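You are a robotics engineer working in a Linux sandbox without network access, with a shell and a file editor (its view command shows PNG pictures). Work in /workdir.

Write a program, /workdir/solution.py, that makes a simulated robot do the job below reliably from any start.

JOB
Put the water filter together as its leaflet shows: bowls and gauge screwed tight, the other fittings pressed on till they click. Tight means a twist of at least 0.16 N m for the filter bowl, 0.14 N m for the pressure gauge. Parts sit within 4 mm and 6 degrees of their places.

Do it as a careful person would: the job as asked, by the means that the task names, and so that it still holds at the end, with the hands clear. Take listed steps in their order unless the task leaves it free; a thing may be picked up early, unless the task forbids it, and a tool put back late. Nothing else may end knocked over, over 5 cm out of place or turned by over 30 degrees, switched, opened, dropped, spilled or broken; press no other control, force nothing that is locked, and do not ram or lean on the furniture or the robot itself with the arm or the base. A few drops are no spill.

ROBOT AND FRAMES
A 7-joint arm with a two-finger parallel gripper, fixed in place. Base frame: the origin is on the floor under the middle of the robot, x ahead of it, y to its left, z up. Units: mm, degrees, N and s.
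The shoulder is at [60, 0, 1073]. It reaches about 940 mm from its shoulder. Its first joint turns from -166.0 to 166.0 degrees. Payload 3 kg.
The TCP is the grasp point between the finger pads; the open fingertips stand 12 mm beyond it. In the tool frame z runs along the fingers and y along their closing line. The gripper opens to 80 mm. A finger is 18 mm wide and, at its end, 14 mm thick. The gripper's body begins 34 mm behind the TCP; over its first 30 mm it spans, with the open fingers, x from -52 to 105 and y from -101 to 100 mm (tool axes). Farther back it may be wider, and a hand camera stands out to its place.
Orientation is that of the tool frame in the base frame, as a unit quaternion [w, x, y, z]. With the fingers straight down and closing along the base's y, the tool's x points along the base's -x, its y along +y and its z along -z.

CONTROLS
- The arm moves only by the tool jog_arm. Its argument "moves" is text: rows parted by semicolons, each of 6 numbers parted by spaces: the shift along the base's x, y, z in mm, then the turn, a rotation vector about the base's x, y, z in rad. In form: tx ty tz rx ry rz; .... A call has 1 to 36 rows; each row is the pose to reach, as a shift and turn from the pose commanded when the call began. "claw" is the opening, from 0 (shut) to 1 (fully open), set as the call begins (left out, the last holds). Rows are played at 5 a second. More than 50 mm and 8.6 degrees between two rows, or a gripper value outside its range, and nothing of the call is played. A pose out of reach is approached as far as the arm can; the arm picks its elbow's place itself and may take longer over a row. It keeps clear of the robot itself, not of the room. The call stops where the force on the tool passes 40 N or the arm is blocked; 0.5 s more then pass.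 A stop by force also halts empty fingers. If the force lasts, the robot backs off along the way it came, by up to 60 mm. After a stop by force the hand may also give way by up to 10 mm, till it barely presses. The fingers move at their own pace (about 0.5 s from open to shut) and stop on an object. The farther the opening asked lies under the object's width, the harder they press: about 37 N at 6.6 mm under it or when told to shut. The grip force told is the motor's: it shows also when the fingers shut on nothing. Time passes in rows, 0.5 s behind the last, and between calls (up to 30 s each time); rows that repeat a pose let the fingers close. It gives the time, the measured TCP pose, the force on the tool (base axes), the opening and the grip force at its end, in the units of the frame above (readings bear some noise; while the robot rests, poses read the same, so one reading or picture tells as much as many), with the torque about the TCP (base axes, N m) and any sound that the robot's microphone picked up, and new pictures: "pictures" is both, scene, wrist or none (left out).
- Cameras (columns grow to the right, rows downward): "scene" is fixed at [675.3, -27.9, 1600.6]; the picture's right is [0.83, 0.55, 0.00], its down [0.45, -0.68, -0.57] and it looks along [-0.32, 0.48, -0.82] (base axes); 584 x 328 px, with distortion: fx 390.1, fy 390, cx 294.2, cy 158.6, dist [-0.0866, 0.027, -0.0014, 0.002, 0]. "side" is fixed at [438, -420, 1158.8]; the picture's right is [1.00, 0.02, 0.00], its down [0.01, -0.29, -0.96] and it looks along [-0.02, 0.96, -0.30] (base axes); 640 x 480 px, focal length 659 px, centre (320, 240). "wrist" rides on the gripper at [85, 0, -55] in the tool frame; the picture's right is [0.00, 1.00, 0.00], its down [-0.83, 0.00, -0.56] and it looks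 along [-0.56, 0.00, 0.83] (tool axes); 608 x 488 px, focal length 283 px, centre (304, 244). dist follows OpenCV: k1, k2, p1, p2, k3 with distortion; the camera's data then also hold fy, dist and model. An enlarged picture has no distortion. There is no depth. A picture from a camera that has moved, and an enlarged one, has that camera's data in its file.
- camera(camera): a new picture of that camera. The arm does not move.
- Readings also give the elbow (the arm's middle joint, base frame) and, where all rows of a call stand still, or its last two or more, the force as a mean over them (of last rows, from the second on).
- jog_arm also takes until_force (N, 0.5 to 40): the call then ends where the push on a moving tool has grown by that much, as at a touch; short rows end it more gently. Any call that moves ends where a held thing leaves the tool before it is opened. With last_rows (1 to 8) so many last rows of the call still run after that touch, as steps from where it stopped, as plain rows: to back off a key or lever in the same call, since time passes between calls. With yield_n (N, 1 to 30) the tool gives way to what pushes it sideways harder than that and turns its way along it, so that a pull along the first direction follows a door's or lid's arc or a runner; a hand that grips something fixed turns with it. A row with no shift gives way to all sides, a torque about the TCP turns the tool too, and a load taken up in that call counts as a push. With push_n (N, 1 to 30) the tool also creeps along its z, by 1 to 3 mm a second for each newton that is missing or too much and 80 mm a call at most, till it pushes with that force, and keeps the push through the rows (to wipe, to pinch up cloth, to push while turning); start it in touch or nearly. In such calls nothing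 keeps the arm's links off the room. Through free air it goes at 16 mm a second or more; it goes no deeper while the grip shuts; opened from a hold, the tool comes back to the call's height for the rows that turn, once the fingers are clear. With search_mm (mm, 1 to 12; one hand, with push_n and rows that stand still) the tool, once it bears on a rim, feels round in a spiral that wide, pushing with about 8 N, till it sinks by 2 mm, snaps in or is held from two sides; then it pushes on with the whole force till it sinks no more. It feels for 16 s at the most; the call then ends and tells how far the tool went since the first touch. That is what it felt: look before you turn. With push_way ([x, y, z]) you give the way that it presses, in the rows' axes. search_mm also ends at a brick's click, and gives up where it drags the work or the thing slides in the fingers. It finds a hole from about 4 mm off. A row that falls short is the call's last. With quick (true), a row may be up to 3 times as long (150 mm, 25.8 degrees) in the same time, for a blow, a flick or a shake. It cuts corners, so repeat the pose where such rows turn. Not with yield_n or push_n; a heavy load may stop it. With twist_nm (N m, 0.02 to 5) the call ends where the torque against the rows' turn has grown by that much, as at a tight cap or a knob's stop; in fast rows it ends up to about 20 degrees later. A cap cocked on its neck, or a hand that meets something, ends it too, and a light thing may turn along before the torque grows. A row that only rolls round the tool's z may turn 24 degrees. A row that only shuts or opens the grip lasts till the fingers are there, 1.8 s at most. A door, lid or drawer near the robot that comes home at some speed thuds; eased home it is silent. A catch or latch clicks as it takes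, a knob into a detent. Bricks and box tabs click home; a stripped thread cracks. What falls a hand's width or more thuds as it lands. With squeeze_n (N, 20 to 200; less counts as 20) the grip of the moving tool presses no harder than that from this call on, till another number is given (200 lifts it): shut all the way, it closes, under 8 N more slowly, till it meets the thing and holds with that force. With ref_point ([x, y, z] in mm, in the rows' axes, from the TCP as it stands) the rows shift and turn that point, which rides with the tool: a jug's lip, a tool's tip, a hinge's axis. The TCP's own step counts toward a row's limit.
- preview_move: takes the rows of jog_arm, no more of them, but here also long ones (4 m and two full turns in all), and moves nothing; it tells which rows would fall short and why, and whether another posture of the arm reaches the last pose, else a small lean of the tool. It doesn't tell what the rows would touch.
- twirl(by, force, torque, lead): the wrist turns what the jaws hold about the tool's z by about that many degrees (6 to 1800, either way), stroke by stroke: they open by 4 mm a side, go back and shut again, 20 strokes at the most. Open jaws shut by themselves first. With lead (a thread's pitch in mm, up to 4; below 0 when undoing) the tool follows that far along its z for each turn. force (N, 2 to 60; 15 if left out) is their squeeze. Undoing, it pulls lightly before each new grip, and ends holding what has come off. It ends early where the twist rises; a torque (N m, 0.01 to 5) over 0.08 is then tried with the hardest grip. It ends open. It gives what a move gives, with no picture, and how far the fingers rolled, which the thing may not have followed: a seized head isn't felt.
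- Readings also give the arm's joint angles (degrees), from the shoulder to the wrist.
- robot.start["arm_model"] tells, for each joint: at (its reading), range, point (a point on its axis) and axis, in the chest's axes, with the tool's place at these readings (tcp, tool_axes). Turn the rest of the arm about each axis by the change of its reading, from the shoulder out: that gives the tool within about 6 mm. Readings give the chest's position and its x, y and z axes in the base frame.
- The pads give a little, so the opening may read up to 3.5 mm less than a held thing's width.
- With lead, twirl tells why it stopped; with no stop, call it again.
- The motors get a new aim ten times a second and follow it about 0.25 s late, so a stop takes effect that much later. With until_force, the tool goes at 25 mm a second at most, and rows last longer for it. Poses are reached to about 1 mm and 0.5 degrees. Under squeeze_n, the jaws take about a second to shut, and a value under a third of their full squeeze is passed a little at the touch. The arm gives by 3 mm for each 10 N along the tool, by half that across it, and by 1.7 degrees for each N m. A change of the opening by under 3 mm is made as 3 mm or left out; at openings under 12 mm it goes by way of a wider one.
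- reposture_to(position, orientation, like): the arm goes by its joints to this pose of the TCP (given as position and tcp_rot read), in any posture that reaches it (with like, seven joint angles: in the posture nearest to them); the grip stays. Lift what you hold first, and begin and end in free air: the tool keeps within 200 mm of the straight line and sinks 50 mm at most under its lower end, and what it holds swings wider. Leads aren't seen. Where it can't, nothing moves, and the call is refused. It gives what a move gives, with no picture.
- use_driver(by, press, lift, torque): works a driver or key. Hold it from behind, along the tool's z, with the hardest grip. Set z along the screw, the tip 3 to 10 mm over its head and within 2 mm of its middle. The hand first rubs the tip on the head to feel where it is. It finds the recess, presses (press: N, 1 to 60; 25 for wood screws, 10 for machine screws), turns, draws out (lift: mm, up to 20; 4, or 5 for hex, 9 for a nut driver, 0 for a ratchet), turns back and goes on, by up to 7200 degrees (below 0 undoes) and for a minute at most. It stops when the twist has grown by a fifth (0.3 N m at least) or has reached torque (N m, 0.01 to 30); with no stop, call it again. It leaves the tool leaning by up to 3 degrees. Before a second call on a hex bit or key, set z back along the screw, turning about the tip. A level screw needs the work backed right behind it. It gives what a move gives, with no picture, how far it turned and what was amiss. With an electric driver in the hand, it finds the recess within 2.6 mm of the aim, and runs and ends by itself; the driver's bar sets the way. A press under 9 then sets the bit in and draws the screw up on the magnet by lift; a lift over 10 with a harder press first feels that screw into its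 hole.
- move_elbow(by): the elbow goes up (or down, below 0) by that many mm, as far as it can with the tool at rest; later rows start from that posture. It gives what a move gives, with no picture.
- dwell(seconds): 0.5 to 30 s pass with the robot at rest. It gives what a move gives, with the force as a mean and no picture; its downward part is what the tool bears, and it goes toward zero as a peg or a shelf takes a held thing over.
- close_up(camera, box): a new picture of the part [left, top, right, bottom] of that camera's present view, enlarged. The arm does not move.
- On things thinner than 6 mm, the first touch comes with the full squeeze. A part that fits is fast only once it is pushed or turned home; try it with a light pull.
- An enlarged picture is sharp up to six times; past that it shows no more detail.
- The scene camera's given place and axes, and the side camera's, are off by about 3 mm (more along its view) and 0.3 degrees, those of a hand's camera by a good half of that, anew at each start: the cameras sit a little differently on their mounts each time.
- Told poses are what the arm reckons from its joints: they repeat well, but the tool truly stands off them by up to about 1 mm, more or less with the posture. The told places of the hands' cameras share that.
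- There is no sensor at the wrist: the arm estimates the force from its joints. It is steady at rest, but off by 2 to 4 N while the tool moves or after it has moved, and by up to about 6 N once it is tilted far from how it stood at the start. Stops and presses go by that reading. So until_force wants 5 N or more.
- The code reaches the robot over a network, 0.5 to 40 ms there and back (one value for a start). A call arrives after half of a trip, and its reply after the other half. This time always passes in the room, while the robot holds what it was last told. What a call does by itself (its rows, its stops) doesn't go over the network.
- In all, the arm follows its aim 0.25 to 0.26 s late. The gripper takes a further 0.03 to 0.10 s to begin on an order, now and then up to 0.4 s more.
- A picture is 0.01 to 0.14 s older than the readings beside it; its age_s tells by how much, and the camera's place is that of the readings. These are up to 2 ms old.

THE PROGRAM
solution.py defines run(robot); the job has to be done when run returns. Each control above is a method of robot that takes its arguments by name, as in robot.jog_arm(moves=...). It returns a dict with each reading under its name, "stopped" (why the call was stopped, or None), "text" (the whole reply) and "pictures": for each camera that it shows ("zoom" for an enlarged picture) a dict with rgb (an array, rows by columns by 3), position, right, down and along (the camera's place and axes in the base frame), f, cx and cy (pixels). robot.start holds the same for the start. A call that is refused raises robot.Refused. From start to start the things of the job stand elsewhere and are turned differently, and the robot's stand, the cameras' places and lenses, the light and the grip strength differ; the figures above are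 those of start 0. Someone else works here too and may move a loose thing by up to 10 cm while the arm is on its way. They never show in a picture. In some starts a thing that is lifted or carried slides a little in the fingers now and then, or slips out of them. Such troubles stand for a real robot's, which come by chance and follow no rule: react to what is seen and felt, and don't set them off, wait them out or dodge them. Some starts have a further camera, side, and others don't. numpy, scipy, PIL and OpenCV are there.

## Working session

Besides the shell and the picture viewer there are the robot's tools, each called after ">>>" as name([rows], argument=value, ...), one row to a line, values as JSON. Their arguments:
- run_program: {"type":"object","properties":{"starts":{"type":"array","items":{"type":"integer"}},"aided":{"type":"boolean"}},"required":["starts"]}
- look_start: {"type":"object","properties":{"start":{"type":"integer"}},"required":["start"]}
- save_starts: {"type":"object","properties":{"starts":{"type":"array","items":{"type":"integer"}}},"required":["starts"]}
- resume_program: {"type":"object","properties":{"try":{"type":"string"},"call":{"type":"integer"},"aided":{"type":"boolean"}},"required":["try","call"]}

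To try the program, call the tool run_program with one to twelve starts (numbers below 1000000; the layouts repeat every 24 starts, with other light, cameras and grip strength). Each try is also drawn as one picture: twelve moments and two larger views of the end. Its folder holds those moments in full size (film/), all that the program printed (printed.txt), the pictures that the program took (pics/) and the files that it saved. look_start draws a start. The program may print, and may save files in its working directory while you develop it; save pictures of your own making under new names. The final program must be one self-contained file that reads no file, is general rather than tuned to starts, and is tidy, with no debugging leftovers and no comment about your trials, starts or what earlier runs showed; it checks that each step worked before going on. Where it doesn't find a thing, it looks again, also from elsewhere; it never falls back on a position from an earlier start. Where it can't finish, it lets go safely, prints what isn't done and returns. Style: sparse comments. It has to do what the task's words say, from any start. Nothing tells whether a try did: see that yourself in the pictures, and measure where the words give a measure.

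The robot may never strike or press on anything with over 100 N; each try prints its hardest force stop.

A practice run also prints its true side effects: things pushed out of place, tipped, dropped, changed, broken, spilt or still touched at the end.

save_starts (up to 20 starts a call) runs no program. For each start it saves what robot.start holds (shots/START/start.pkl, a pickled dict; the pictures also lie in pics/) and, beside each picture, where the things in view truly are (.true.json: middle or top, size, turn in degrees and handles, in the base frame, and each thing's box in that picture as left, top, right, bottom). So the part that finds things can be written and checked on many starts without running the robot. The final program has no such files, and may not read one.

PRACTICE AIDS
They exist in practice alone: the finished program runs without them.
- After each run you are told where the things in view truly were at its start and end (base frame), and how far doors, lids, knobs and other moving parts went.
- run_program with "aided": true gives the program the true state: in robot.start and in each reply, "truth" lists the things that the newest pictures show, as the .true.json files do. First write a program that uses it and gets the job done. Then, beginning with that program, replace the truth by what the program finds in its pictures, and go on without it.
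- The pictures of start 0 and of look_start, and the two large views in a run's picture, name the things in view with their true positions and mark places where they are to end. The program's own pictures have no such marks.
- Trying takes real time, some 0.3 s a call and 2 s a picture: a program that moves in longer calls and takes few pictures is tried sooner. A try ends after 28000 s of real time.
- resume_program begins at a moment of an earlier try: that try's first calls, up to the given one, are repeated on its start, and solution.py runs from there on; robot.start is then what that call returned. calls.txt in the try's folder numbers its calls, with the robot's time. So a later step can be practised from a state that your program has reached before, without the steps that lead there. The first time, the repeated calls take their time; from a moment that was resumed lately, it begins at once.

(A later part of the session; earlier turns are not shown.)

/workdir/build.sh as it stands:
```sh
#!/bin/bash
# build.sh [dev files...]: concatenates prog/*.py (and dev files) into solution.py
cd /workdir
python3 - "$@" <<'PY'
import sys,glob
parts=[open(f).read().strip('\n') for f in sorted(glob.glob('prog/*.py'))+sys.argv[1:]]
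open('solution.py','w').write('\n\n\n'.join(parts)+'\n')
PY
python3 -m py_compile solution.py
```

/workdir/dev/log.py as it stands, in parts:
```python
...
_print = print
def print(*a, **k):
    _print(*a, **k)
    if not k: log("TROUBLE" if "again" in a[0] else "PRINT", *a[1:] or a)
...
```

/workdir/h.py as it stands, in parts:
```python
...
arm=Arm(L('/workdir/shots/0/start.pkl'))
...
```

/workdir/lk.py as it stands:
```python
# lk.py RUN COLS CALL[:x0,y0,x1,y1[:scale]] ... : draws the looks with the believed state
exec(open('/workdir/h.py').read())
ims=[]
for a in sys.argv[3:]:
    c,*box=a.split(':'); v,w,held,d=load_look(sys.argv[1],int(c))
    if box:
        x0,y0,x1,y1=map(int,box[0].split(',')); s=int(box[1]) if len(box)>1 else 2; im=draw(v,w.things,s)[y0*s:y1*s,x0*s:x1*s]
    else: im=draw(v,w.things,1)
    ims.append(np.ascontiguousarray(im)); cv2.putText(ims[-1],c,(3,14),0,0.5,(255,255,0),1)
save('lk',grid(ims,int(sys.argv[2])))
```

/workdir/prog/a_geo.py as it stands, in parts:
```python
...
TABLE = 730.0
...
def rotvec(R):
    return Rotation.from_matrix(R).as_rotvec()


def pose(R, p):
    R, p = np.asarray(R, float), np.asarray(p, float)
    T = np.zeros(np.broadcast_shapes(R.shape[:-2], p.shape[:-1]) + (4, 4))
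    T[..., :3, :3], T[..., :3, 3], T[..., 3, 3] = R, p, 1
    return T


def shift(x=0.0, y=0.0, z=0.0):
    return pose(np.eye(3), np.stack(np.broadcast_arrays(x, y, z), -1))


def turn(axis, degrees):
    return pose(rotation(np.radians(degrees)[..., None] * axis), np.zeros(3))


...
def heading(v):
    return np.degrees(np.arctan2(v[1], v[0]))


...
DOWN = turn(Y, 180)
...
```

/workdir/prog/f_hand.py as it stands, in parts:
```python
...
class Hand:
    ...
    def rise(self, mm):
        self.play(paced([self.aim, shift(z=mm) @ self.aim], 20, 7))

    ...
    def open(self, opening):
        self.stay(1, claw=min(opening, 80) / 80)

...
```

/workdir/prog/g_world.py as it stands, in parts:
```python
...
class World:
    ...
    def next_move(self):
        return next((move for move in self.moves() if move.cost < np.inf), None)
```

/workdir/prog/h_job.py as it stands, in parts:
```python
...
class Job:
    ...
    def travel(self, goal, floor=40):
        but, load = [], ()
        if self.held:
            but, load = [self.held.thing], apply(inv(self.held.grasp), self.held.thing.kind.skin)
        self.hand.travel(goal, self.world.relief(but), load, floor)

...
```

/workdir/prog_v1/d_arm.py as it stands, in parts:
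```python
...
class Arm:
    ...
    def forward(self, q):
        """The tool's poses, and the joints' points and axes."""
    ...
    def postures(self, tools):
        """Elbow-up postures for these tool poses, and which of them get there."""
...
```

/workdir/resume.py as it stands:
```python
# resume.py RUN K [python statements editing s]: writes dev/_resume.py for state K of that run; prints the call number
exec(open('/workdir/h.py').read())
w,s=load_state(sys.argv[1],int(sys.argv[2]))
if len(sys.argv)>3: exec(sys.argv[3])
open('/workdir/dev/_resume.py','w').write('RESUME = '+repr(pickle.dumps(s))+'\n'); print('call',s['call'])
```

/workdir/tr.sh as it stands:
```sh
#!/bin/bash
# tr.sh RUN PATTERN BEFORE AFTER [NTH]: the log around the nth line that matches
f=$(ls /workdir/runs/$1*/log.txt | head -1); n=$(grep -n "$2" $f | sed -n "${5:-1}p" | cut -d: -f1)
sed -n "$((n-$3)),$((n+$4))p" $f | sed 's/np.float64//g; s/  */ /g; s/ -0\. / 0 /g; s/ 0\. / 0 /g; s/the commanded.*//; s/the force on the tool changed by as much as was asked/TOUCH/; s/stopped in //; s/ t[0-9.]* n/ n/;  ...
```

```bash
cd /workdir && grep -n "fell short" runs/030_start72/log.txt | head -3; W=200 ./tr.sh 030_start72 "fell short" 22 8; ls runs/030_start72 | head -20; tail -5 runs/030_start72/calls.txt | cut -c1-300
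```

```text
988:TROUBLE the arm fell short
993:TROUBLE the arm fell short
998:TROUBLE the arm fell short
 #658 n2 {pic} p[379.3 540.6 855.1] F[2.8 0.1 -0.6] Tz0.1 w37.4 q3 29.7 
 base True score 0.69 share 0.31 moved [0.5 1.8 0 ] 0.1 err [0.3 1. 0 ] tilt 0.0/0 yaw -42.8/-43.0
 #659 n11 {uf: 8} p[379.6 542.1 809.5] F[1.7 -0.5 0.7] Tz0.04 w37.4 q3 17.0 
 #660 n2 {pic} p[379.7 542.2 809.8] F[1.7 -0.4 0.7] Tz0.03 w37.4 q3 17.1 
 base True score 0.54 share 0.17 moved [0.4 0.1 0 ] 0.2 err [0.8 1.1 0 ] tilt 0.0/0 yaw -43.0/-43.0
 in hand: err [-0.4 -0.8 0.3] tilt 0.5/0 yaw 137.1/-44.0
 #661 n10 {uf: 6} p[379.5 542.2 796.5] F[0.1 -4.1 0.0] Tz-0.01 w37.4 q3 11.4 row 8: TOUCH; 
 #662 n8 {push_n: 10 search_mm: 5} p[379.5 541.5 787.4] F[-0.6 0.6 -0.1] Tz0.0 w37.4 q3 14.0 row 8: it sank and bears again or is held from two sides; 
 #663 n8 {push_n: 10} p[379.5 541.6 787.2] F[-1.8 -0.2 9.4] Tz-0.03 w37.4 q3 14.9 
 #664 n8 {push_n: 17} p[379.5 541.5 787.0] F[-3.0 -1.6 16.9] Tz-0.05 w37.4 q3 15.5 
 #665 n8 {push_n: 24} p[379.4 541.7 786.1] F[-3.3 -3.7 23.5] Tz0.08 w37.4 q3 16.0 heard: snap
 #666 n5 {push_n: 2} p[379.5 541.8 786.2] F[-2.0 -3.5 3.2] Tz0.03 w37.4 q3 14.9 
 #667 n1 {claw: 0.6} p[379.5 541.8 786.1] F[-0.5 -0.9 0.3] Tz0.09 w48.5 q3 15.0 
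 #668 n3 {} p[379.1 542.5 844.7] F[3.0 -1.3 -1.9] Tz0.18 w48.5 q3 21.6 
[96] call 668 cpu 237
 #669 n2 {pic} p[379.6 542.0 844.7] F[0.8 -1.7 -0.2] Tz0.14 w48.5 q3 21.7 
 base True score 0.62 share 0.26 moved [ 0.3 0 0 ] 0.0 err [1.1 1.1 0 ] tilt 0.0/0 yaw -43.0/-43.0
 fit seat inlet elbow score 0.86>0.87 share 0.31 by [0.5 0.5 0.7] [-0.2 0.3 -2.3] err [-0.4 1.2 0.6] tilt 0.3/0 yaw 134.8/-44.0
[97] call 669 cpu 238
take spout at [491.2 212.5 814.4] -> seat cost 0.1 lean 77 grip 0
 #670 n1 {claw: 0.26} p[379.6 542.0 844.7] F[0.9 -1.6 -0.4] Tz0.14 w20.3 q3 21.7 
 #671 n18 {} p[503.4 438.4 938.4] F[0.0 -1.3 0.3] Tz-0.09 w20.3 q3 43.3 
TROUBLE the arm fell short
[98] call 671 cpu 238
 #672 n3 {} p[503.3 438.3 938.0] F[0.1 -1.3 0.4] Tz-0.07 w20.3 q3 43.3 
 #673 n1 {claw: 0.38} p[503.2 438.3 938.0] F[0.4 0.0 -0.1] Tz-0.03 w30.4 q3 43.0 
 #674 n3 {} p[503.2 438.4 940.3] F[1.4 -0.1 0.6] Tz0.02 w30.4 q3 43.2 
TROUBLE the arm fell short
[99] call 674 cpu 238
 #675 n3 {} p[503.1 438.4 940.1] F[1.4 -0.1 0.6] Tz0.02 w30.4 q3 43.2 
 #676 n1 {claw: 0.51} p[503.1 438.4 940.1] F[1.5 -0.1 0.6] Tz0.03 w40.5 q3 43.2 
calls.txt
film
film.png
log.txt
look0005.pkl
look0007.pkl
look0009.pkl
look0011.pkl
look0015.pkl
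look0023.pkl
look0025.pkl
look0027.pkl
look0029.pkl
look0032.pkl
look0043.pkl
look0045.pkl
look0047.pkl
look0049.pkl
look0053.pkl
look0061.pkl
705 1650.7 s jog_arm
706 1651.4 s jog_arm
707 1652.2 s jog_arm
708 1652.9 s jog_arm
709 1653.6 s jog_arm
```

```bash
cd /workdir && python3 - <<'E'
import pickle
s=pickle.load(open('shots/0/start.pkl','rb'))
print(s['arm_model']); print(s['text'][:1500])
E
grep -o "q3 [-0-9.]*" runs/030_start73/log.txt | awk '{print int($2/10)*10}' | sort -n | uniq -c
```

```text
{'at': [75.66, -27.03, 6.57, 143.36, 3.35, 63.66, 80.05], 'range': [[-164.0, 164.0], [-99.0, 99.0], [-164.0, 164.0], [6.0, 174.0], [-164.0, 164.0], [-33.0, 179.0], [-209.0, 119.0]], 'point': [[60.0, 0.0, 0.0], [60.0, 0.0, 0.0], [24.4, -139.1, 281.5], [33.4, -66.1, 318.7], [94.5, 309.5, 221.4], [94.5, 309.5, 221.4], [109.7, 396.0, 114.3]], 'axis': [[0.0, 0.0, 1.0], [-0.9689, 0.2476, 0.0], [-0.1125, -0.4403, 0.8908], [-0.9877, 0.1473, -0.052], [0.155, 0.8818, -0.4454], [-0.9849, 0.1732, 0.0003], [-0.0006, -0.0017, -1.0]], 'slides': [False, False, False, False, False, False, False], 'tcp': [109.6, 395.8, 14.3], 'tool_axes': [[-1.0, 0.0004, 0.0006], [0.0004, 1.0, -0.0017], [-0.0006, -0.0017, -1.0]]}
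time: 0.0
position: [109.6, 395.7, 1087.5]
tcp_rot: [0.0, 0.0, 1.0, -0.001]
ft_force: [0.0, 0.0, 0.0]
wrist_torque: [0.0, 0.0, 0.0]
width: 80.0
grip_force: 0.1
joint angles: [75.7, -27.0, 6.6, 143.4, 3.3, 63.7, 80.0]
elbow: [32.9, -66.1, 1392.1]
chest position: [-0.1, -0.0, 1073.1]
chest axes: [[1.0, -0.0002, 0.0], [0.0002, 1.0, 0.0], [0.0, 0.0, 1.0]]
      4 -30
     87 -20
     26 -10
    133 0
     29 10
     94 20
     81 30
     97 40
     31 50
      2 80
      4 100
      4 110
      8 120
```

```bash
cd /workdir && sed -i "s/w{d\['width'\]} q3 {d\['joint angles'\]\[2\]}\"/w{d['width']} q{[round(v) for v in d['joint angles']]}\"/" dev/log.py && grep -n "joint angles" dev/log.py | cut -c1-80; python3 resume.py 030_start72 97 && cat > dev/x.py <<'E'
def run(robot):
    job = Job(robot); hand = job.hand
    _print(hand.reading["joint angles"])
    m = job.world.next_move()
    goal = shift(z=60) @ m.source @ m.grasp
    _print("goal", goal.round(2), "IK", np.degrees(hand.arm.postures(goal[None])[0]))
    _play = Hand.play
    def play(h, poses, **o):
        start, rows = h.aim, np.array(poses)
        moves = np.hstack([rows[:, :3, 3] - start[:3, 3], rotvec(rows[:, :3, :3] @ start[:3, :3].T)])
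        r = robot.preview_move(moves="; ".join(" ".join(f"{v:.4f}" for v in row) for row in moves))
        _print(r["text"][:900])
        _print(np.degrees(h.arm.postures(rows)[0]))
        for k in range(0, len(poses), 3):
            try: _play(h, poses[k:k+3], **o)
            finally: _print(h.reading["joint angles"], h.reading["position"])
    Hand.play = play
    try: job.travel(goal)
    except Trouble as t: _print(t, hand.reading["text"])
    Hand.play = _play
E
./build.sh dev/log.py dev/_resume.py dev/x.py
```

```text
44:    log(f"    #{NCALL[0]} t{d['time']} n{k.get('moves', '').count(';') + 1} {
call 669
```

>>> resume_program(try="030_start72", call=669)

```text
start 72: the program ran to its end; ended at 1618 s after 5 calls; force stops 0; side effects: none; picture: runs/031_start72/film.png
truly, at the start (base frame, mm): filter base middle [495.0, 502.0, 770.0], turned -45.0 degrees; cartridge seal middle [585.0, 605.0, 736.0], turned -55.0 degrees; sediment cartridge middle [394.0, 775.0, 777.0], turned -69.0 degrees; cartridge seal middle [317.0, 581.0, 736.0], turned 133.0 degrees; carbon cartridge middle [296.0, 528.0, 777.0], turned 125.0 degrees; cartridge seal middle [647.0, 545.0, 736.0], turned -104.0 degrees; ceramic cartridge middle [221.0, 416.0, 777.0], turned -95.0 degrees; filter bowl middle [731.0, 458.0, 758.0], turned 122.0 degrees; filter bowl middle [666.0, 370.0, 758.0], turned -35.0 degrees; filter bowl middle [554.0, 288.0, 758.0], turned 130.0 degrees; inlet elbow middle [349.0, 373.0, 740.0], turned -155.0 degrees; pressure gauge middle [392.0, 426.0, 744.0], turned 144.0 degrees; drain cap middle [107.0, 531.0, 740.0], turned -15.0 degrees; tap knob middle [147.0, 607.0, 742.0], turned -176.0 degrees; filter spout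 middle [491.0, 215.0, 815.0], turned -31.0 degrees; jar lid middle [173.0, 683.0, 738.0], turned 45.0 degrees
truly, at the end (base frame, mm): filter base middle [490.0, 498.0, 770.0], turned -43.0 degrees; cartridge seal middle [446.0, 575.0, 784.0], turned 131.0 degrees; sediment cartridge middle [446.0, 575.0, 837.0], turned -113.0 degrees; cartridge seal middle [508.0, 517.0, 784.0], turned 65.0 degrees; carbon cartridge middle [508.0, 518.0, 837.0], turned -174.0 degrees; cartridge seal middle [570.0, 459.0, 784.0], turned -32.0 degrees; ceramic cartridge middle [570.0, 460.0, 837.0], turned -154.0 degrees; filter bowl middle [570.0, 459.0, 828.0], turned 88.0 degrees; filter bowl middle [508.0, 517.0, 828.0], turned 77.0 degrees; filter bowl middle [446.0, 575.0, 828.0], turned -43.0 degrees; inlet elbow middle [381.0, 543.0, 778.0], turned -44.0 degrees; pressure gauge middle [424.0, 503.0, 776.0], turned 145.0 degrees; drain cap middle [462.0, 468.0, 772.0], turned -162.0 degrees; tap knob middle [500.0, 432.0, 774.0], turned 51.0 degrees; filter spout middle [491.0, 213.0, 815.0], turned -31.0 degrees; spout holder middle [488.0, 216.0, 743.0], turned -31.0 degrees
[52.1, 39.2, 21.7, 104.5, 106.0, -23.7, -95.0]
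goal [[ -0.9   0.5  -0.1 469.9]
 [  0.5   0.9   0.1 224.9]
 [  0.1  -0.   -1.  929.5]
 [  0.    0.    0.    1. ]] IK [[ 27.2   1.1   0.  139.7   9.1  43.6  50.6]]
would fall short: row 11, 12, 13, 14, 15, 16, 17, 18 (row 11: joint 5, 6 at its end (1 is at the shoulder); short by 12.0 mm and 3.0 degrees; another posture of the arm reaches the last pose)
[[ 52.4  29.5   0.  118.7 -77.5   2.7  82.4]
 [ 52.4  29.5   0.  118.7 -77.5   2.7  82.4]
 [ 68.9  29.4   0.  120.4  69.8  -9.1 -48. ]
 [ 51.8  21.9   0.  123.9 -54.8   1.4  62.4]
 [ 49.2  22.6   0.  123.4 -48.7  -3.2  59.3]
 [ 47.5  23.3   0.  124.4 -37.6  -8.2  52.6]
 [ 57.8  22.8   0.  117.7  71.1   2.4 -41.3]
 [ 54.2  21.3   0.  118.8  68.8   7.4 -35.4]
 [ 50.9  20.1   0.  120.7  64.7  11.7 -28. ]
 [ 47.7  17.8   0.  123.3  57.2  15.8 -17.4]
 [ 44.7  15.4   0.  125.9  49.6  19.6  -7. ]
 [ 41.8  13.    0.  128.3  42.3  23.4   3. ]
 [ 39.1  10.8   0.  130.6  35.6  27.   12.2]
 [ 36.5   8.6   0.  132.6  29.5  30.5  20.8]
 [ 34.    6.6   0.  134.5  23.9  34.   28.9]
 [ 31.6   4.6   0.  136.3  18.7  37.3  36.5]
 [ 29.4   2.8   0.  138.1  13.8  40.5  43.7]
 [ 27.2   1.    0.  139.7   9.1  43.7  50.6]]
[46.1, 36.7, 26.4, 103.5, 109.7, -24.1, -99.6] [397.0, 541.4, 878.6]
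[27.7, 35.4, 39.9, 98.7, 120.2, -23.0, -110.0] [453.4, 531.9, 939.2]
[5.2, 45.5, 57.1, 92.9, 134.9, -29.3, -122.9] [497.2, 478.0, 937.5]
[8.2, 40.8, 43.4, 89.6, 163.3, -32.4, -140.4] [503.9, 438.1, 937.2]
the arm fell short time: 1618.4
position: [503.9, 438.1, 937.2]
tcp_rot: [0.098, -0.083, 0.96, 0.25]
ft_force: [0.8, 0.2, -0.1]
wrist_torque: [-0.18, 0.21, 0.05]
width: 48.5
grip_force: 0.0
joint angles: [8.2, 40.8, 43.4, 89.6, 163.3, -32.4, -140.4]
elbow: [300.8, 92.0, 1273.0]
out of reach, approached as far as the arm can: row 2 (row 2: joint 5, 6 at its end (1 is at the shoulder); short by 14.0 mm and 4.0 degrees)
joints allow a turn about the tool's z of: [260.0, -70.0]
chest position: [-0.2, -0.1, 1073.1]
chest axes: [[1.0, -0.0001, 0.0], [0.0001, 1.0, 0.0], [0.0, 0.0, 1.0]]
```

```bash
cd /workdir && grep -n "TROUBLE\|PRINT" runs/030_start81/log.txt | cut -c1-120 | head -60; W=200 ./tr.sh 030_start81 "fell short" 14 6
```

```text
29:TROUBLE PROVOKED drop of seal at row 2/11 z 86
82:TROUBLE PROVOKED drop of seal at row 4/21 z 98
200:TROUBLE PROVOKED drop of carbon cartridge at row 3/43 z 144
283:TROUBLE PROVOKED drop of filter bowl at row 20/33 z 252
299:TROUBLE not to be seen: filter bowl
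315:TROUBLE not to be seen: filter bowl
440:TROUBLE PROVOKED drop of filter bowl at row 4/28 z 75
456:TROUBLE not to be seen: filter bowl
496:TROUBLE the filter bowl doesn't go on
512:TROUBLE the base isn't to be seen
519:TROUBLE stopped in row 2: the held thing left the tool; the commanded pose is now the measured one
551:TROUBLE PROVOKED drop of filter bowl at row 10/16 z 72
681:TROUBLE the filter base isn't where it was
793:TROUBLE stopped in row 1: the force on the tool passed its limit at 40 N (the readings are from after the stop); the
923:TROUBLE no way to fit the inlet elbow
941:TROUBLE no way to fit the inlet elbow
958:TROUBLE no way to fit the inlet elbow
968:TROUBLE the arm fell short
975:TROUBLE the arm fell short
982:TROUBLE the arm fell short
989:TROUBLE the arm fell short
996:TROUBLE the arm fell short
1003:TROUBLE the arm fell short
1010:TROUBLE the arm fell short
1017:TROUBLE the arm fell short
1023:PRINT Not done: inlet elbow, spout
 #654 n24 {} p[73.7 411.7 1096.3] F[-0.5 -0.1 2.2] Tz-0.09 w59.7 q3 126.3 
 #655 n2 {pic} p[73.8 411.4 1096.6] F[-0.6 0.0 1.9] Tz-0.03 w59.7 q3 126.3 
 missing [] leaflets 1
[95] call 655 cpu 614
TROUBLE no way to fit the inlet elbow
[96] call 655 cpu 615
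 #656 n3 {} p[73.8 411.4 1096.6] F[-0.5 0.0 2.0] Tz-0.02 w59.7 q3 126.3 
 #657 n1 {claw: 0.87} p[73.9 411.3 1096.5] F[-0.7 -0.9 1.3] Tz0.0 w69.9 q3 126.2 
[97] call 657 cpu 615
survey
 #658 n21 {} p[-91.7 382.3 1096.7] F[1.6 0.5 0.8] Tz0.09 w69.9 q3 127.0 
 #659 n2 {pic} p[-91.5 382.6 1096.9] F[1.6 1.2 1.5] Tz0.09 w69.9 q3 127.0 
 base True score 0.73 share 0.26 moved [ 0.2 -0.8 0 ] 0.0 err [-1.6 1. 1. ] tilt 0.0/1 yaw 50.7/51.0
 #660 n20 {} p[-153.6 303.6 1096.4] F[0.0 -1.0 1.6] Tz-0.1 w69.9 q3 127.1 
TROUBLE the arm fell short
[98] call 660 cpu 615
 #661 n3 {} p[-153.5 303.9 1096.5] F[0.0 -1.3 1.7] Tz-0.1 w69.9 q3 127.1 
 #662 n1 {claw: 1.0} p[-153.5 303.9 1096.5] F[0.0 -1.3 1.6] Tz-0.11 w79.8 q3 127.1 
[99] call 662 cpu 615
survey
 #663 n20 {} p[-153.5 303.9 1096.5] F[-0.1 -1.3 1.7] Tz-0.11 w79.8 q3 127.1 
```

```bash
cd /workdir && cat > dev/x.py <<'E'
def run(robot):
    job = Job(robot); hand = job.hand
    r = robot.preview_move(moves="0 0 50 0 0 0; 0 0 150 0 0 0; 0 0 250 0 0 0"); _print({k: v for k, v in r.items() if k != "pictures"})
    r = robot.preview_move(moves="0 0 50 0 0 0; 500 500 150 0 0 0"); _print({k: v for k, v in r.items() if k != "pictures"})
    hand.rise(200); _print(hand.reading["joint angles"], hand.reading["position"], hand.reading["time"])
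    T = shift(*hand.pose[:3, 3]) @ turn(Z, heading(hand.pose[:2, 3] - [60, 0])) @ DOWN
    q = hand.arm.postures(T[None])[0][0]
    now = np.radians(hand.reading["joint angles"])
    _print(hand.arm.forward(np.linspace(now, q, 10))[0][:, :3, 3])
    x, y, z, w = Rotation.from_matrix(T[:3, :3]).as_quat()
    r = robot.reposture_to(position=T[:3, 3].tolist(), orientation=[w, x, y, z], like=np.degrees(q).tolist())
    _print(np.degrees(q)); _print({k: v for k, v in r.items() if k != "pictures"})
    r = robot.jog_arm(moves="0 0 10 0 0 0"); _print(r["position"], r["joint angles"])
E
./build.sh dev/log.py dev/_resume.py dev/x.py
```

```text
(no output)
```

>>> resume_program(try="030_start72", call=669)

```text
start 72: the program crashed; ended at 1616 s after 3 calls; force stops 0; side effects: none; picture: runs/032_start72/film.png
truly, at the start (base frame, mm): filter base middle [495.0, 502.0, 770.0], turned -45.0 degrees; cartridge seal middle [585.0, 605.0, 736.0], turned -55.0 degrees; sediment cartridge middle [394.0, 775.0, 777.0], turned -69.0 degrees; cartridge seal middle [317.0, 581.0, 736.0], turned 133.0 degrees; carbon cartridge middle [296.0, 528.0, 777.0], turned 125.0 degrees; cartridge seal middle [647.0, 545.0, 736.0], turned -104.0 degrees; ceramic cartridge middle [221.0, 416.0, 777.0], turned -95.0 degrees; filter bowl middle [731.0, 458.0, 758.0], turned 122.0 degrees; filter bowl middle [666.0, 370.0, 758.0], turned -35.0 degrees; filter bowl middle [554.0, 288.0, 758.0], turned 130.0 degrees; inlet elbow middle [349.0, 373.0, 740.0], turned -155.0 degrees; pressure gauge middle [392.0, 426.0, 744.0], turned 144.0 degrees; drain cap middle [107.0, 531.0, 740.0], turned -15.0 degrees; tap knob middle [147.0, 607.0, 742.0], turned -176.0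 degrees; filter spout middle [491.0, 215.0, 815.0], turned -31.0 degrees; jar lid middle [173.0, 683.0, 738.0], turned 45.0 degrees
truly, at the end (base frame, mm): filter base middle [490.0, 498.0, 770.0], turned -43.0 degrees; cartridge seal middle [446.0, 575.0, 784.0], turned 131.0 degrees; sediment cartridge middle [446.0, 575.0, 837.0], turned -113.0 degrees; cartridge seal middle [508.0, 517.0, 784.0], turned 65.0 degrees; carbon cartridge middle [508.0, 518.0, 837.0], turned -174.0 degrees; cartridge seal middle [570.0, 459.0, 784.0], turned -32.0 degrees; ceramic cartridge middle [570.0, 460.0, 837.0], turned -154.0 degrees; filter bowl middle [570.0, 459.0, 828.0], turned 88.0 degrees; filter bowl middle [508.0, 517.0, 828.0], turned 77.0 degrees; filter bowl middle [446.0, 575.0, 828.0], turned -43.0 degrees; inlet elbow middle [381.0, 543.0, 778.0], turned -44.0 degrees; pressure gauge middle [424.0, 503.0, 776.0], turned 145.0 degrees; drain cap middle [462.0, 468.0, 772.0], turned -162.0 degrees; tap knob middle [500.0, 432.0, 774.0], turned 51.0 degrees; filter spout middle [491.0, 213.0, 815.0], turned -31.0 degrees; jar lid middle [236.0, 747.0, 738.0], turned 45.0 degrees
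{'stopped': None, 'text': 'would fall short: row 3 (row 3: joint 5, 6 at its end (1 is at the shoulder); short by 101.0 mm and 1.0 degrees; another posture of the arm reaches the last pose)', 'would fall short': 'row 3 (row 3: joint 5, 6 at its end (1 is at the shoulder); short by 101.0 mm and 1.0 degrees; another posture of the arm reaches the last pose)'}
{'stopped': None, 'text': 'would fall short: row 2 (row 2: joint 5, 6 at its end (1 is at the shoulder); short by 642.0 mm and 0.0 degrees; no clear posture reaches the last pose from here)', 'would fall short': 'row 2 (row 2: joint 5, 6 at its end (1 is at the shoulder); short by 642.0 mm and 0.0 degrees; no clear posture reaches the last pose from here)'}
Traceback (most recent call last):
  File "solution.py", line 1716, in run
    hand.rise(200); _print(hand.reading["joint angles"], hand.reading["position"], hand.reading["time"])
    ~~~~~~~~~^^^^^
  File "solution.py", line 985, in rise
    self.play(paced([self.aim, shift(z=mm) @ self.aim], 20, 7))
    ~~~~~~~~~^^^^^^^^^^^^^^^^^^^^^^^^^^^^^^^^^^^^^^^^^^^^^^^^^^
  File "solution.py", line 981, in play
    raise Trouble(stopped or "the arm fell short")
<run_path>.Trouble: the arm fell short
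```

```bash
cd /workdir && cat > dev/x.py <<'E'
def run(robot):
    job = Job(robot); hand = job.hand
    r = robot.preview_move(moves="0 0 50 0 0 0"); _print({k: v for k, v in r.items() if k != "pictures"})
    with suppress(Trouble): hand.rise(250)
    _print(hand.reading["joint angles"], hand.reading["position"], hand.reading["time"])
    T = shift(*hand.pose[:2, 3], TABLE + 400) @ turn(Z, heading(hand.pose[:2, 3] - [60, 0])) @ DOWN
    q = hand.arm.postures(T[None])[0][0]
    now = np.radians(hand.reading["joint angles"])
    _print(hand.arm.forward(np.linspace(now, q, 10))[0][:, :3, 3])
    x, y, z, w = Rotation.from_matrix(T[:3, :3]).as_quat()
    r = robot.reposture_to(position=T[:3, 3].tolist(), orientation=[w, x, y, z], like=np.degrees(q).tolist())
    _print(np.degrees(q)); _print(r["text"], r["stopped"])
    r = robot.jog_arm(moves="0 0 10 0 0 0"); _print(r["position"], r["joint angles"])
E
./build.sh dev/log.py dev/_resume.py dev/x.py
```

```text
(no output)
```

>>> resume_program(try="030_start72", call=669)

```text
start 72: the program ran to its end; ended at 1622 s after 4 calls; force stops 0; side effects: none; picture: runs/033_start72/film.png
truly, at the start (base frame, mm): filter base middle [495.0, 502.0, 770.0], turned -45.0 degrees; cartridge seal middle [585.0, 605.0, 736.0], turned -55.0 degrees; sediment cartridge middle [394.0, 775.0, 777.0], turned -69.0 degrees; cartridge seal middle [317.0, 581.0, 736.0], turned 133.0 degrees; carbon cartridge middle [296.0, 528.0, 777.0], turned 125.0 degrees; cartridge seal middle [647.0, 545.0, 736.0], turned -104.0 degrees; ceramic cartridge middle [221.0, 416.0, 777.0], turned -95.0 degrees; filter bowl middle [731.0, 458.0, 758.0], turned 122.0 degrees; filter bowl middle [666.0, 370.0, 758.0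], turned -35.0 degrees; filter bowl middle [554.0, 288.0, 758.0], turned 130.0 degrees; inlet elbow middle [349.0, 373.0, 740.0], turned -155.0 degrees; pressure gauge middle [392.0, 426.0, 744.0], turned 144.0 degrees; drain cap middle [107.0, 531.0, 740.0], turned -15.0 degrees; tap knob middle [147.0, 607.0, 742.0], turned -176.0 degrees; filter spout middle [491.0, 215.0, 815.0], turned -31.0 degrees; jar lid middle [173.0, 683.0, 738.0], turned 45.0 degrees
truly, at the end (base frame, mm): filter base middle [490.0, 498.0, 770.0], turned -43.0 degrees; cartridge seal middle [446.0, 575.0, 784.0], turned 131.0 degrees; sediment cartridge middle [446.0, 575.0, 837.0], turned -113.0 degrees; cartridge seal middle [508.0, 517.0, 784.0], turned 65.0 degrees; carbon cartridge middle [508.0, 518.0, 837.0], turned -174.0 degrees; ceramic cartridge middle [570.0, 460.0, 837.0], turned -154.0 degrees; filter bowl middle [570.0, 459.0, 828.0], turned 88.0 degrees; filter bowl middle [508.0, 517.0, 828.0], turned 77.0 degrees; filter bowl middle [446.0, 575.0, 828.0], turned -43.0 degrees; inlet elbow middle [381.0, 543.0, 778.0], turned -44.0 degrees; pressure gauge middle [424.0, 503.0, 776.0], turned 145.0 degrees; drain cap middle [462.0, 468.0, 772.0], turned -162.0 degrees; tap knob middle [500.0, 432.0, 774.0], turned 51.0 degrees; filter spout middle [491.0, 213.0, 815.0], turned -31.0 degrees
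{'stopped': None, 'text': 'every row is in reach', 'every row is in reach': ''}
[63.5, 26.9, 0.8, 90.6, 163.5, -32.6, -151.1] [379.3, 540.7, 996.3] 1615.7
[[ 378.6  540.5  996.5]
 [ 439.8  569.8 1040.7]
 [ 472.9  606.6 1095.8]
 [ 475.5  643.8 1147.9]
 [ 453.3  673.5 1184.6]
 [ 417.5  688.2 1199. ]
 [ 382.3  682.5 1191.2]
 [ 360.2  654.4 1168.5]
 [ 359.   605.5 1143.5]
 [ 379.3  540.7 1130. ]]
[59.4 12.4  0.  93.7 -0.  73.9  0. ]
time: 1621.0
position: [379.7, 540.6, 1130.0]
tcp_rot: [0.001, -0.496, 0.868, 0.0]
ft_force: [0.7, 0.3, 0.5]
wrist_torque: [-0.17, 0.45, -0.04]
width: 48.5
grip_force: 0.1
joint angles: [59.6, 12.3, -0.2, 93.8, 0.1, 73.8, -0.2]
elbow: [135.0, 127.3, 1363.9]
chest position: [-0.2, -0.1, 1073.1]
chest axes: [[1.0, 0.0, 0.0], [0.0, 1.0, 0.0], [0.0, 0.0, 1.0]] None
[379.5, 540.4, 1140.2] [59.5, 12.1, -0.1, 92.5, 0.1, 75.2, -0.2]
```

```bash
cd /workdir && sed -n '436,560p' runs/030_start81/log.txt | grep -v "^    #.*{} p\|pictures" | sed 's/np.float64//g; s/  */ /g; s/ -0\. / 0 /g; s/ 0\. / 0 /g; s/the commanded.*//; s/the force on the tool changed by as much as was asked/TOUCH/; s/stopped in //; s/ t[0-9.]* n/ n/; s/until_force/uf/; s/follow filter base/base/' | tr -d "'," | cut -c1-150; ls runs/030_start81/look*.pkl | sed 's/.*look//; s/.pkl//' | tr '\n' ' '
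```

```text
 #276 n2 {claw: 0.79} p[567.9 439.3 805.5] F[1.0 -0.8 3.7] Tz-0.1 w63.5 q3 7.6 
 #278 n2 {claw: 0} p[567.9 439.3 805.4] F[0.8 -0.8 3.6] Tz-0.1 w0.0 q3 7.6 
TROUBLE PROVOKED drop of filter bowl at row 4/28 z 75
[51] call 278 cpu 387
 #280 n1 {claw: 0.12} p[567.9 439.3 805.4] F[0.9 -0.8 3.6] Tz-0.1 w9.9 q3 7.6 
[52] call 281 cpu 387
survey
 base True score 0.62 share 0.33 moved [-1.6 0.6 0 ] 0.0 err [-2. 2.2 0 ] tilt 0.0/0 yaw -41.6/-42.0
TROUBLE not to be seen: filter bowl
[53] call 289 cpu 394
 #291 n1 {claw: 0.25} p[236.6 371.5 1099.2] F[1.4 -1.7 3.0] Tz0.1 w20.1 q3 14.5 
[54] call 291 cpu 394
survey
 base True score 0.67 share 0.24 moved [-0.9 -0.1 0 ] 0.3 err [-2. 2. 0.] tilt 0.0/0 yaw -41.8/-42.0
 fit seat filter bowl score 0.09>0.10 share 2.50 by [ 0.4 -0.9 0.2] [ 0.5 0.3 0 ] err [26. 55.4 8.2] tilt 0.5/0 yaw -41.5/21.0
 missing [] leaflets 1
[55] call 299 cpu 473
take filter bowl at [261.7 523.6 834.9] -> seat cost 0.0 lean 20 grip 0
 #300 n1 {claw: 0.84} p[211.7 382.6 1098.7] F[0.0 0.2 1.5] Tz-0.13 w67.3 q3 13.3 
 follow filter bowl True score 0.46 share 0.64 moved [-1. -0.4 0 ] 0.0 err [ 1.7 -1.8 6.9] tilt 2.1/0 yaw 0.0/21.0
 #303 n14 {uf: 8} p[262.2 522.5 890.5] F[-0.4 -0.7 4.0] Tz-0.02 w67.3 q3 37.8 
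 #304 n4 {claw: 0 squeeze_n: 200} p[262.3 522.6 890.9] F[-0.5 -0.5 3.5] Tz-0.07 w55.1 q3 37.8 
[56] call 304 cpu 474
deliver filter bowl seat
 base True score 0.75 share 0.28 moved [ 1.9 -0.3 0 ] 0.2 err [0.8 1.9 0 ] tilt 0.0/0 yaw -41.7/-42.0
 #307 n25 {uf: 8} p[287.4 582.3 909.9] F[-0.9 -1.6 3.2] Tz0.06 w55.1 q3 47.7 
 base None score 0.59 share 0.10 moved [0. 0 0.] 0.0 err [0.8 1.9 0 ] tilt 0.0/0 yaw -41.7/-42.0
 in hand: err [-0.3 0.1 6.1] tilt 0.1/1 yaw 153.2/144.0
 #309 n7 {uf: 6} p[286.0 580.4 898.8] F[-0.9 -4.2 3.8] Tz-0.07 w55.1 q3 46.8 row 6: TOUCH; 
 #310 n8 {push_n: 10 search_mm: 5} p[282.8 579.6 898.8] F[-3.1 0.8 10.2] Tz0.01 w55.1 q3 47.0 
 #311 n4 {uf: 6} p[282.8 579.7 898.8] F[-3.0 -0.4 4.0] Tz-0.07 w55.1 q3 46.7 row 3: TOUCH; 
 #312 n8 {push_n: 10 search_mm: 5} p[281.2 579.9 898.8] F[-2.9 -1.6 3.0] Tz-0.04 w55.1 q3 46.5 row 8: it sank and bears again or is held from two side
 #313 n4 {uf: 6} p[281.2 579.9 898.8] F[-1.2 -2.6 2.9] Tz0.0 w55.1 q3 46.6 row 3: TOUCH; 
 #314 n8 {push_n: 10 search_mm: 5} p[272.2 575.9 898.7] F[-2.7 -8.4 13.2] Tz-0.1 w55.1 q3 46.4 
TROUBLE the filter bowl doesnt go on
[57] call 314 cpu 475
[58] call 316 cpu 475
survey
 base False score 0.02 share 0.18 moved [0. 0 0.] 0.0 err [ 52.8 -112.1 -169. ] tilt 0.0/30 yaw -41.7/70.0
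 base False score 0.03 share 1.88 moved [0. 0 0.] 0.0 err [ 91.8 130.9 -162. ] tilt 0.0/35 yaw -41.7/65.0
TROUBLE the base isnt to be seen
[59] call 324 cpu 483
[60] call 325 cpu 483
survey
TROUBLE row 2: the held thing left the tool; 
[61] call 327 cpu 483
 #329 n1 {claw: 0.12} p[235.3 458.2 1098.2] F[-0.8 -1.1 2.3] Tz0.03 w9.9 q3 120.9 
[62] call 329 cpu 483
survey
 base False score 0.01 share 0.60 moved [0. 0 0.] 0.0 err [160.8 97.9 1. ] tilt 0.0/1 yaw -41.7/57.0
 base False score 0.00 share 2.49 moved [0. 0 0.] 0.0 err [160.8 97.9 1. ] tilt 0.0/1 yaw -41.7/57.0
 fit seat filter bowl score 0.31>0.30 share 0.92 by [-0.1 0 0.7] [-0.1 0 0 ] err [-0.6 2.1 2.7] tilt 0.1/1 yaw 56.8/-122.0
 missing [filter bowl] leaflets 1
[63] call 337 cpu 575
take filter bowl at [566.5 429.7 758.5] -> table cost 6.8 lean 00 grip 0
 #338 n1 {claw: 0.84} p[139.6 404.4 1096.8] F[-0.1 -2.1 2.4] Tz0.03 w66.5 q3 130.8 
 follow filter bowl True score 0.55 share 0.54 moved [ 2.2 -3.2 0 ] 0.6 err [ 1.3 -0.6 0.5] tilt 90.0/90 yaw -93.7/177.0
 #341 n13 {uf: 8} p[572.1 479.9 760.8] F[-0.1 -1.1 4.0] Tz-0.05 w66.5 q3 38.0 
 #342 n4 {claw: 0 squeeze_n: 200} p[572.0 479.9 761.1] F[0.2 -0.6 4.3] Tz-0.08 w55.5 q3 38.0 
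[64] call 342 cpu 578
deliver filter bowl table
 #344 n2 {claw: 0.79} p[439.4 458.7 801.6] F[0.3 1.0 2.9] Tz-0.04 w63.5 q3 33.5 
 #346 n2 {claw: 0} p[439.1 458.7 801.5] F[0.1 0.8 2.5] Tz-0.04 w0.0 q3 33.5 
TROUBLE PROVOKED drop of filter bowl at row 10/16 z 72
[65] call 346 cpu 578
 #348 n1 {claw: 0.12} p[439.1 458.7 801.5] F[0.1 0.9 2.5] Tz-0.04 w9.9 q3 33.5 
[66] call 349 cpu 578
survey
 base None score 0.15 share 0.04 moved [0. 0 0.] 0.0 err [-1.1 2. 1. ] tilt 0.0/1 yaw 56.8/57.0
0005 0007 0009 0011 0014 0025 0027 0029 0031 0034 0038 0043 0046 0057 0059 0061 0063 0066 0070 0075 0078 0082 0087 0090 0094 0098 0101 0105 0110 0113 0124 0126 0128 0130 0134 0143 0145 0147 0149 0153 0157 0161 0164 0175 0177 0179 0181 0185 0187 0189 0191 0195 0197 0199 0201 0204 0213 0215 0217 0219 0222 0226 0228 0234 0269 0272 0283 0285 0287 0289 0293 0295 0297 0299 0302 0306 0308 0318 0320 0322 0324 0331 0333 0335 0337 0340 0351 0353 0355 0357 0360 0398 0401 0405 0407 0413 0448 0453 0455 0457 0459 0461 0464 0468 0470 0478 0545 0547 0549 0551 0555 0597 0600 0604 0606 0615 0619 0623 0625 0634 0639 0641 0643 0645 0649 0651 0653 0655 0659 
```

```bash
cd /workdir && sed -n '280,436p' runs/030_start81/log.txt | grep -v "^    #" | sed 's/np.float64//g; s/  */ /g; s/ -0\. / 0 /g; s/ 0\. / 0 /g; s/follow filter base/base/' | tr -d "'," | cut -c1-150; python3 lk.py 030_start81 2 201 283 299 308
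```

```text
TROUBLE PROVOKED drop of filter bowl at row 20/33 z 252
[36] call 170 cpu 119
[37] call 173 cpu 119
survey
 base True score 0.73 share 0.74 moved [-0.8 -0.3 0 ] 0.0 err [-1. 1.6 0 ] tilt 0.0/0 yaw -42.2/-42.0
TROUBLE not to be seen: filter bowl
[38] call 181 cpu 127
[39] call 183 cpu 127
survey
 base True score 0.68 share 0.73 moved [-0.1 0 0 ] 0.0 err [-1.1 1.8 0 ] tilt 0.0/0 yaw -42.2/-42.0
 fit seat filter bowl score 0.14>0.15 share 2.81 by [-0.2 -0.8 -0.1] [0.2 0 0. ] err [88.6 -1.6 7.9] tilt 0.2/0 yaw -42.2/20.0
TROUBLE not to be seen: filter bowl
[40] call 191 cpu 207
[41] call 193 cpu 207
survey
 base True score 0.69 share 0.59 moved [ 0.5 -0.2 0 ] 0.0 err [-0.6 1.6 0 ] tilt 0.0/0 yaw -42.3/-42.0
 fit seat filter bowl score 0.10>0.11 share 2.70 by [-0.5 -0.4 3. ] [ 0 -0.1 0 ] err [88.9 -0.7 11. ] tilt 0.1/0 yaw -42.2/20.0
 missing [filter bowl] leaflets 1
[42] call 201 cpu 292
take filter bowl at [462.5 306.6 758.5] -> table cost 7.3 lean 00 grip 0
 follow filter bowl True score 0.55 share 0.55 moved [-1.3 -2.2 0 ] 1.4 err [-0.4 -0.4 0.5] tilt 90.0/90 yaw 64.2/62.0
[43] call 206 cpu 296
deliver filter bowl table
[44] call 211 cpu 296
survey
 base True score 0.67 share 0.59 moved [ 0 -0.1 0 ] 0.1 err [-0.8 1.8 0 ] tilt 0.0/0 yaw -42.1/-42.0
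 refind filter bowl True doubts 1 moved [-1.7 -0.4 0 ] 0.4 err [-1.2 2.3 0.5] tilt 90.0/90 yaw 0.6/-89.0
 fit seat filter bowl score 0.15>0.15 share 3.04 by [-0.5 -0.4 0.1] [ 0.1 0.1 0 ] err [88.8 -1.1 8.1] tilt 0.1/0 yaw -42.2/20.0
 missing [filter bowl] leaflets 1
[45] call 219 cpu 380
take filter bowl at [160.8 626.3 758.5] -> seat cost 4.1 lean 5237 grip 0
 follow filter bowl True score 0.66 share 0.85 moved [1.2 0.1 0 ] 0.2 err [-0. 2.1 0.5] tilt 90.0/90 yaw 0.8/-89.0
[46] call 224 cpu 383
deliver filter bowl seat
 base True score 0.66 share 0.23 moved [ 1.3 0.3 0 ] 0.2 err [0.3 2. 0 ] tilt 0.0/0 yaw -42.4/-42.0
 base True score 0.53 share 0.45 moved [-0.1 -0.6 0 ] 0.4 err [0.2 1.4 0 ] tilt 0.0/0 yaw -42.9/-42.0
 in hand: err [-0.7 1.1 0.3] tilt 0.5/1 yaw -132.3/41.0
[47] call 231 cpu 383
screw filter bowl
 base True score 0.47 share 0.43 moved [0.4 0.8 0 ] 0.9 err [-0.4 2.2 0 ] tilt 0.0/0 yaw -41.9/-42.0
 screwed 721
[48] call 268 cpu 384
 base True score 0.50 share 0.43 moved [0. 1.4 0 ] 0.3 err [-0.4 1.5 0 ] tilt 0.0/0 yaw -41.6/-42.0
 fit seat filter bowl score 0.59>0.62 share 0.64 by [-0.1 -1. -0.9] [-0.2 0.2 0 ] err [-0.5 1.3 -0.9] tilt 0.3/0 yaw -41.6/41.0
[49] call 269 cpu 385
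take filter bowl at [573.6 437.3 758.5] -> table cost 8.1 lean 77 grip 3
 follow filter bowl True score 0.64 share 0.85 moved [ 1.9 -1.1 0 ] 0.1 err [0.3 1.1 0.5] tilt 90.0/90 yaw -76.2/104.0
[50] call 274 cpu 387
deliver filter bowl table
```

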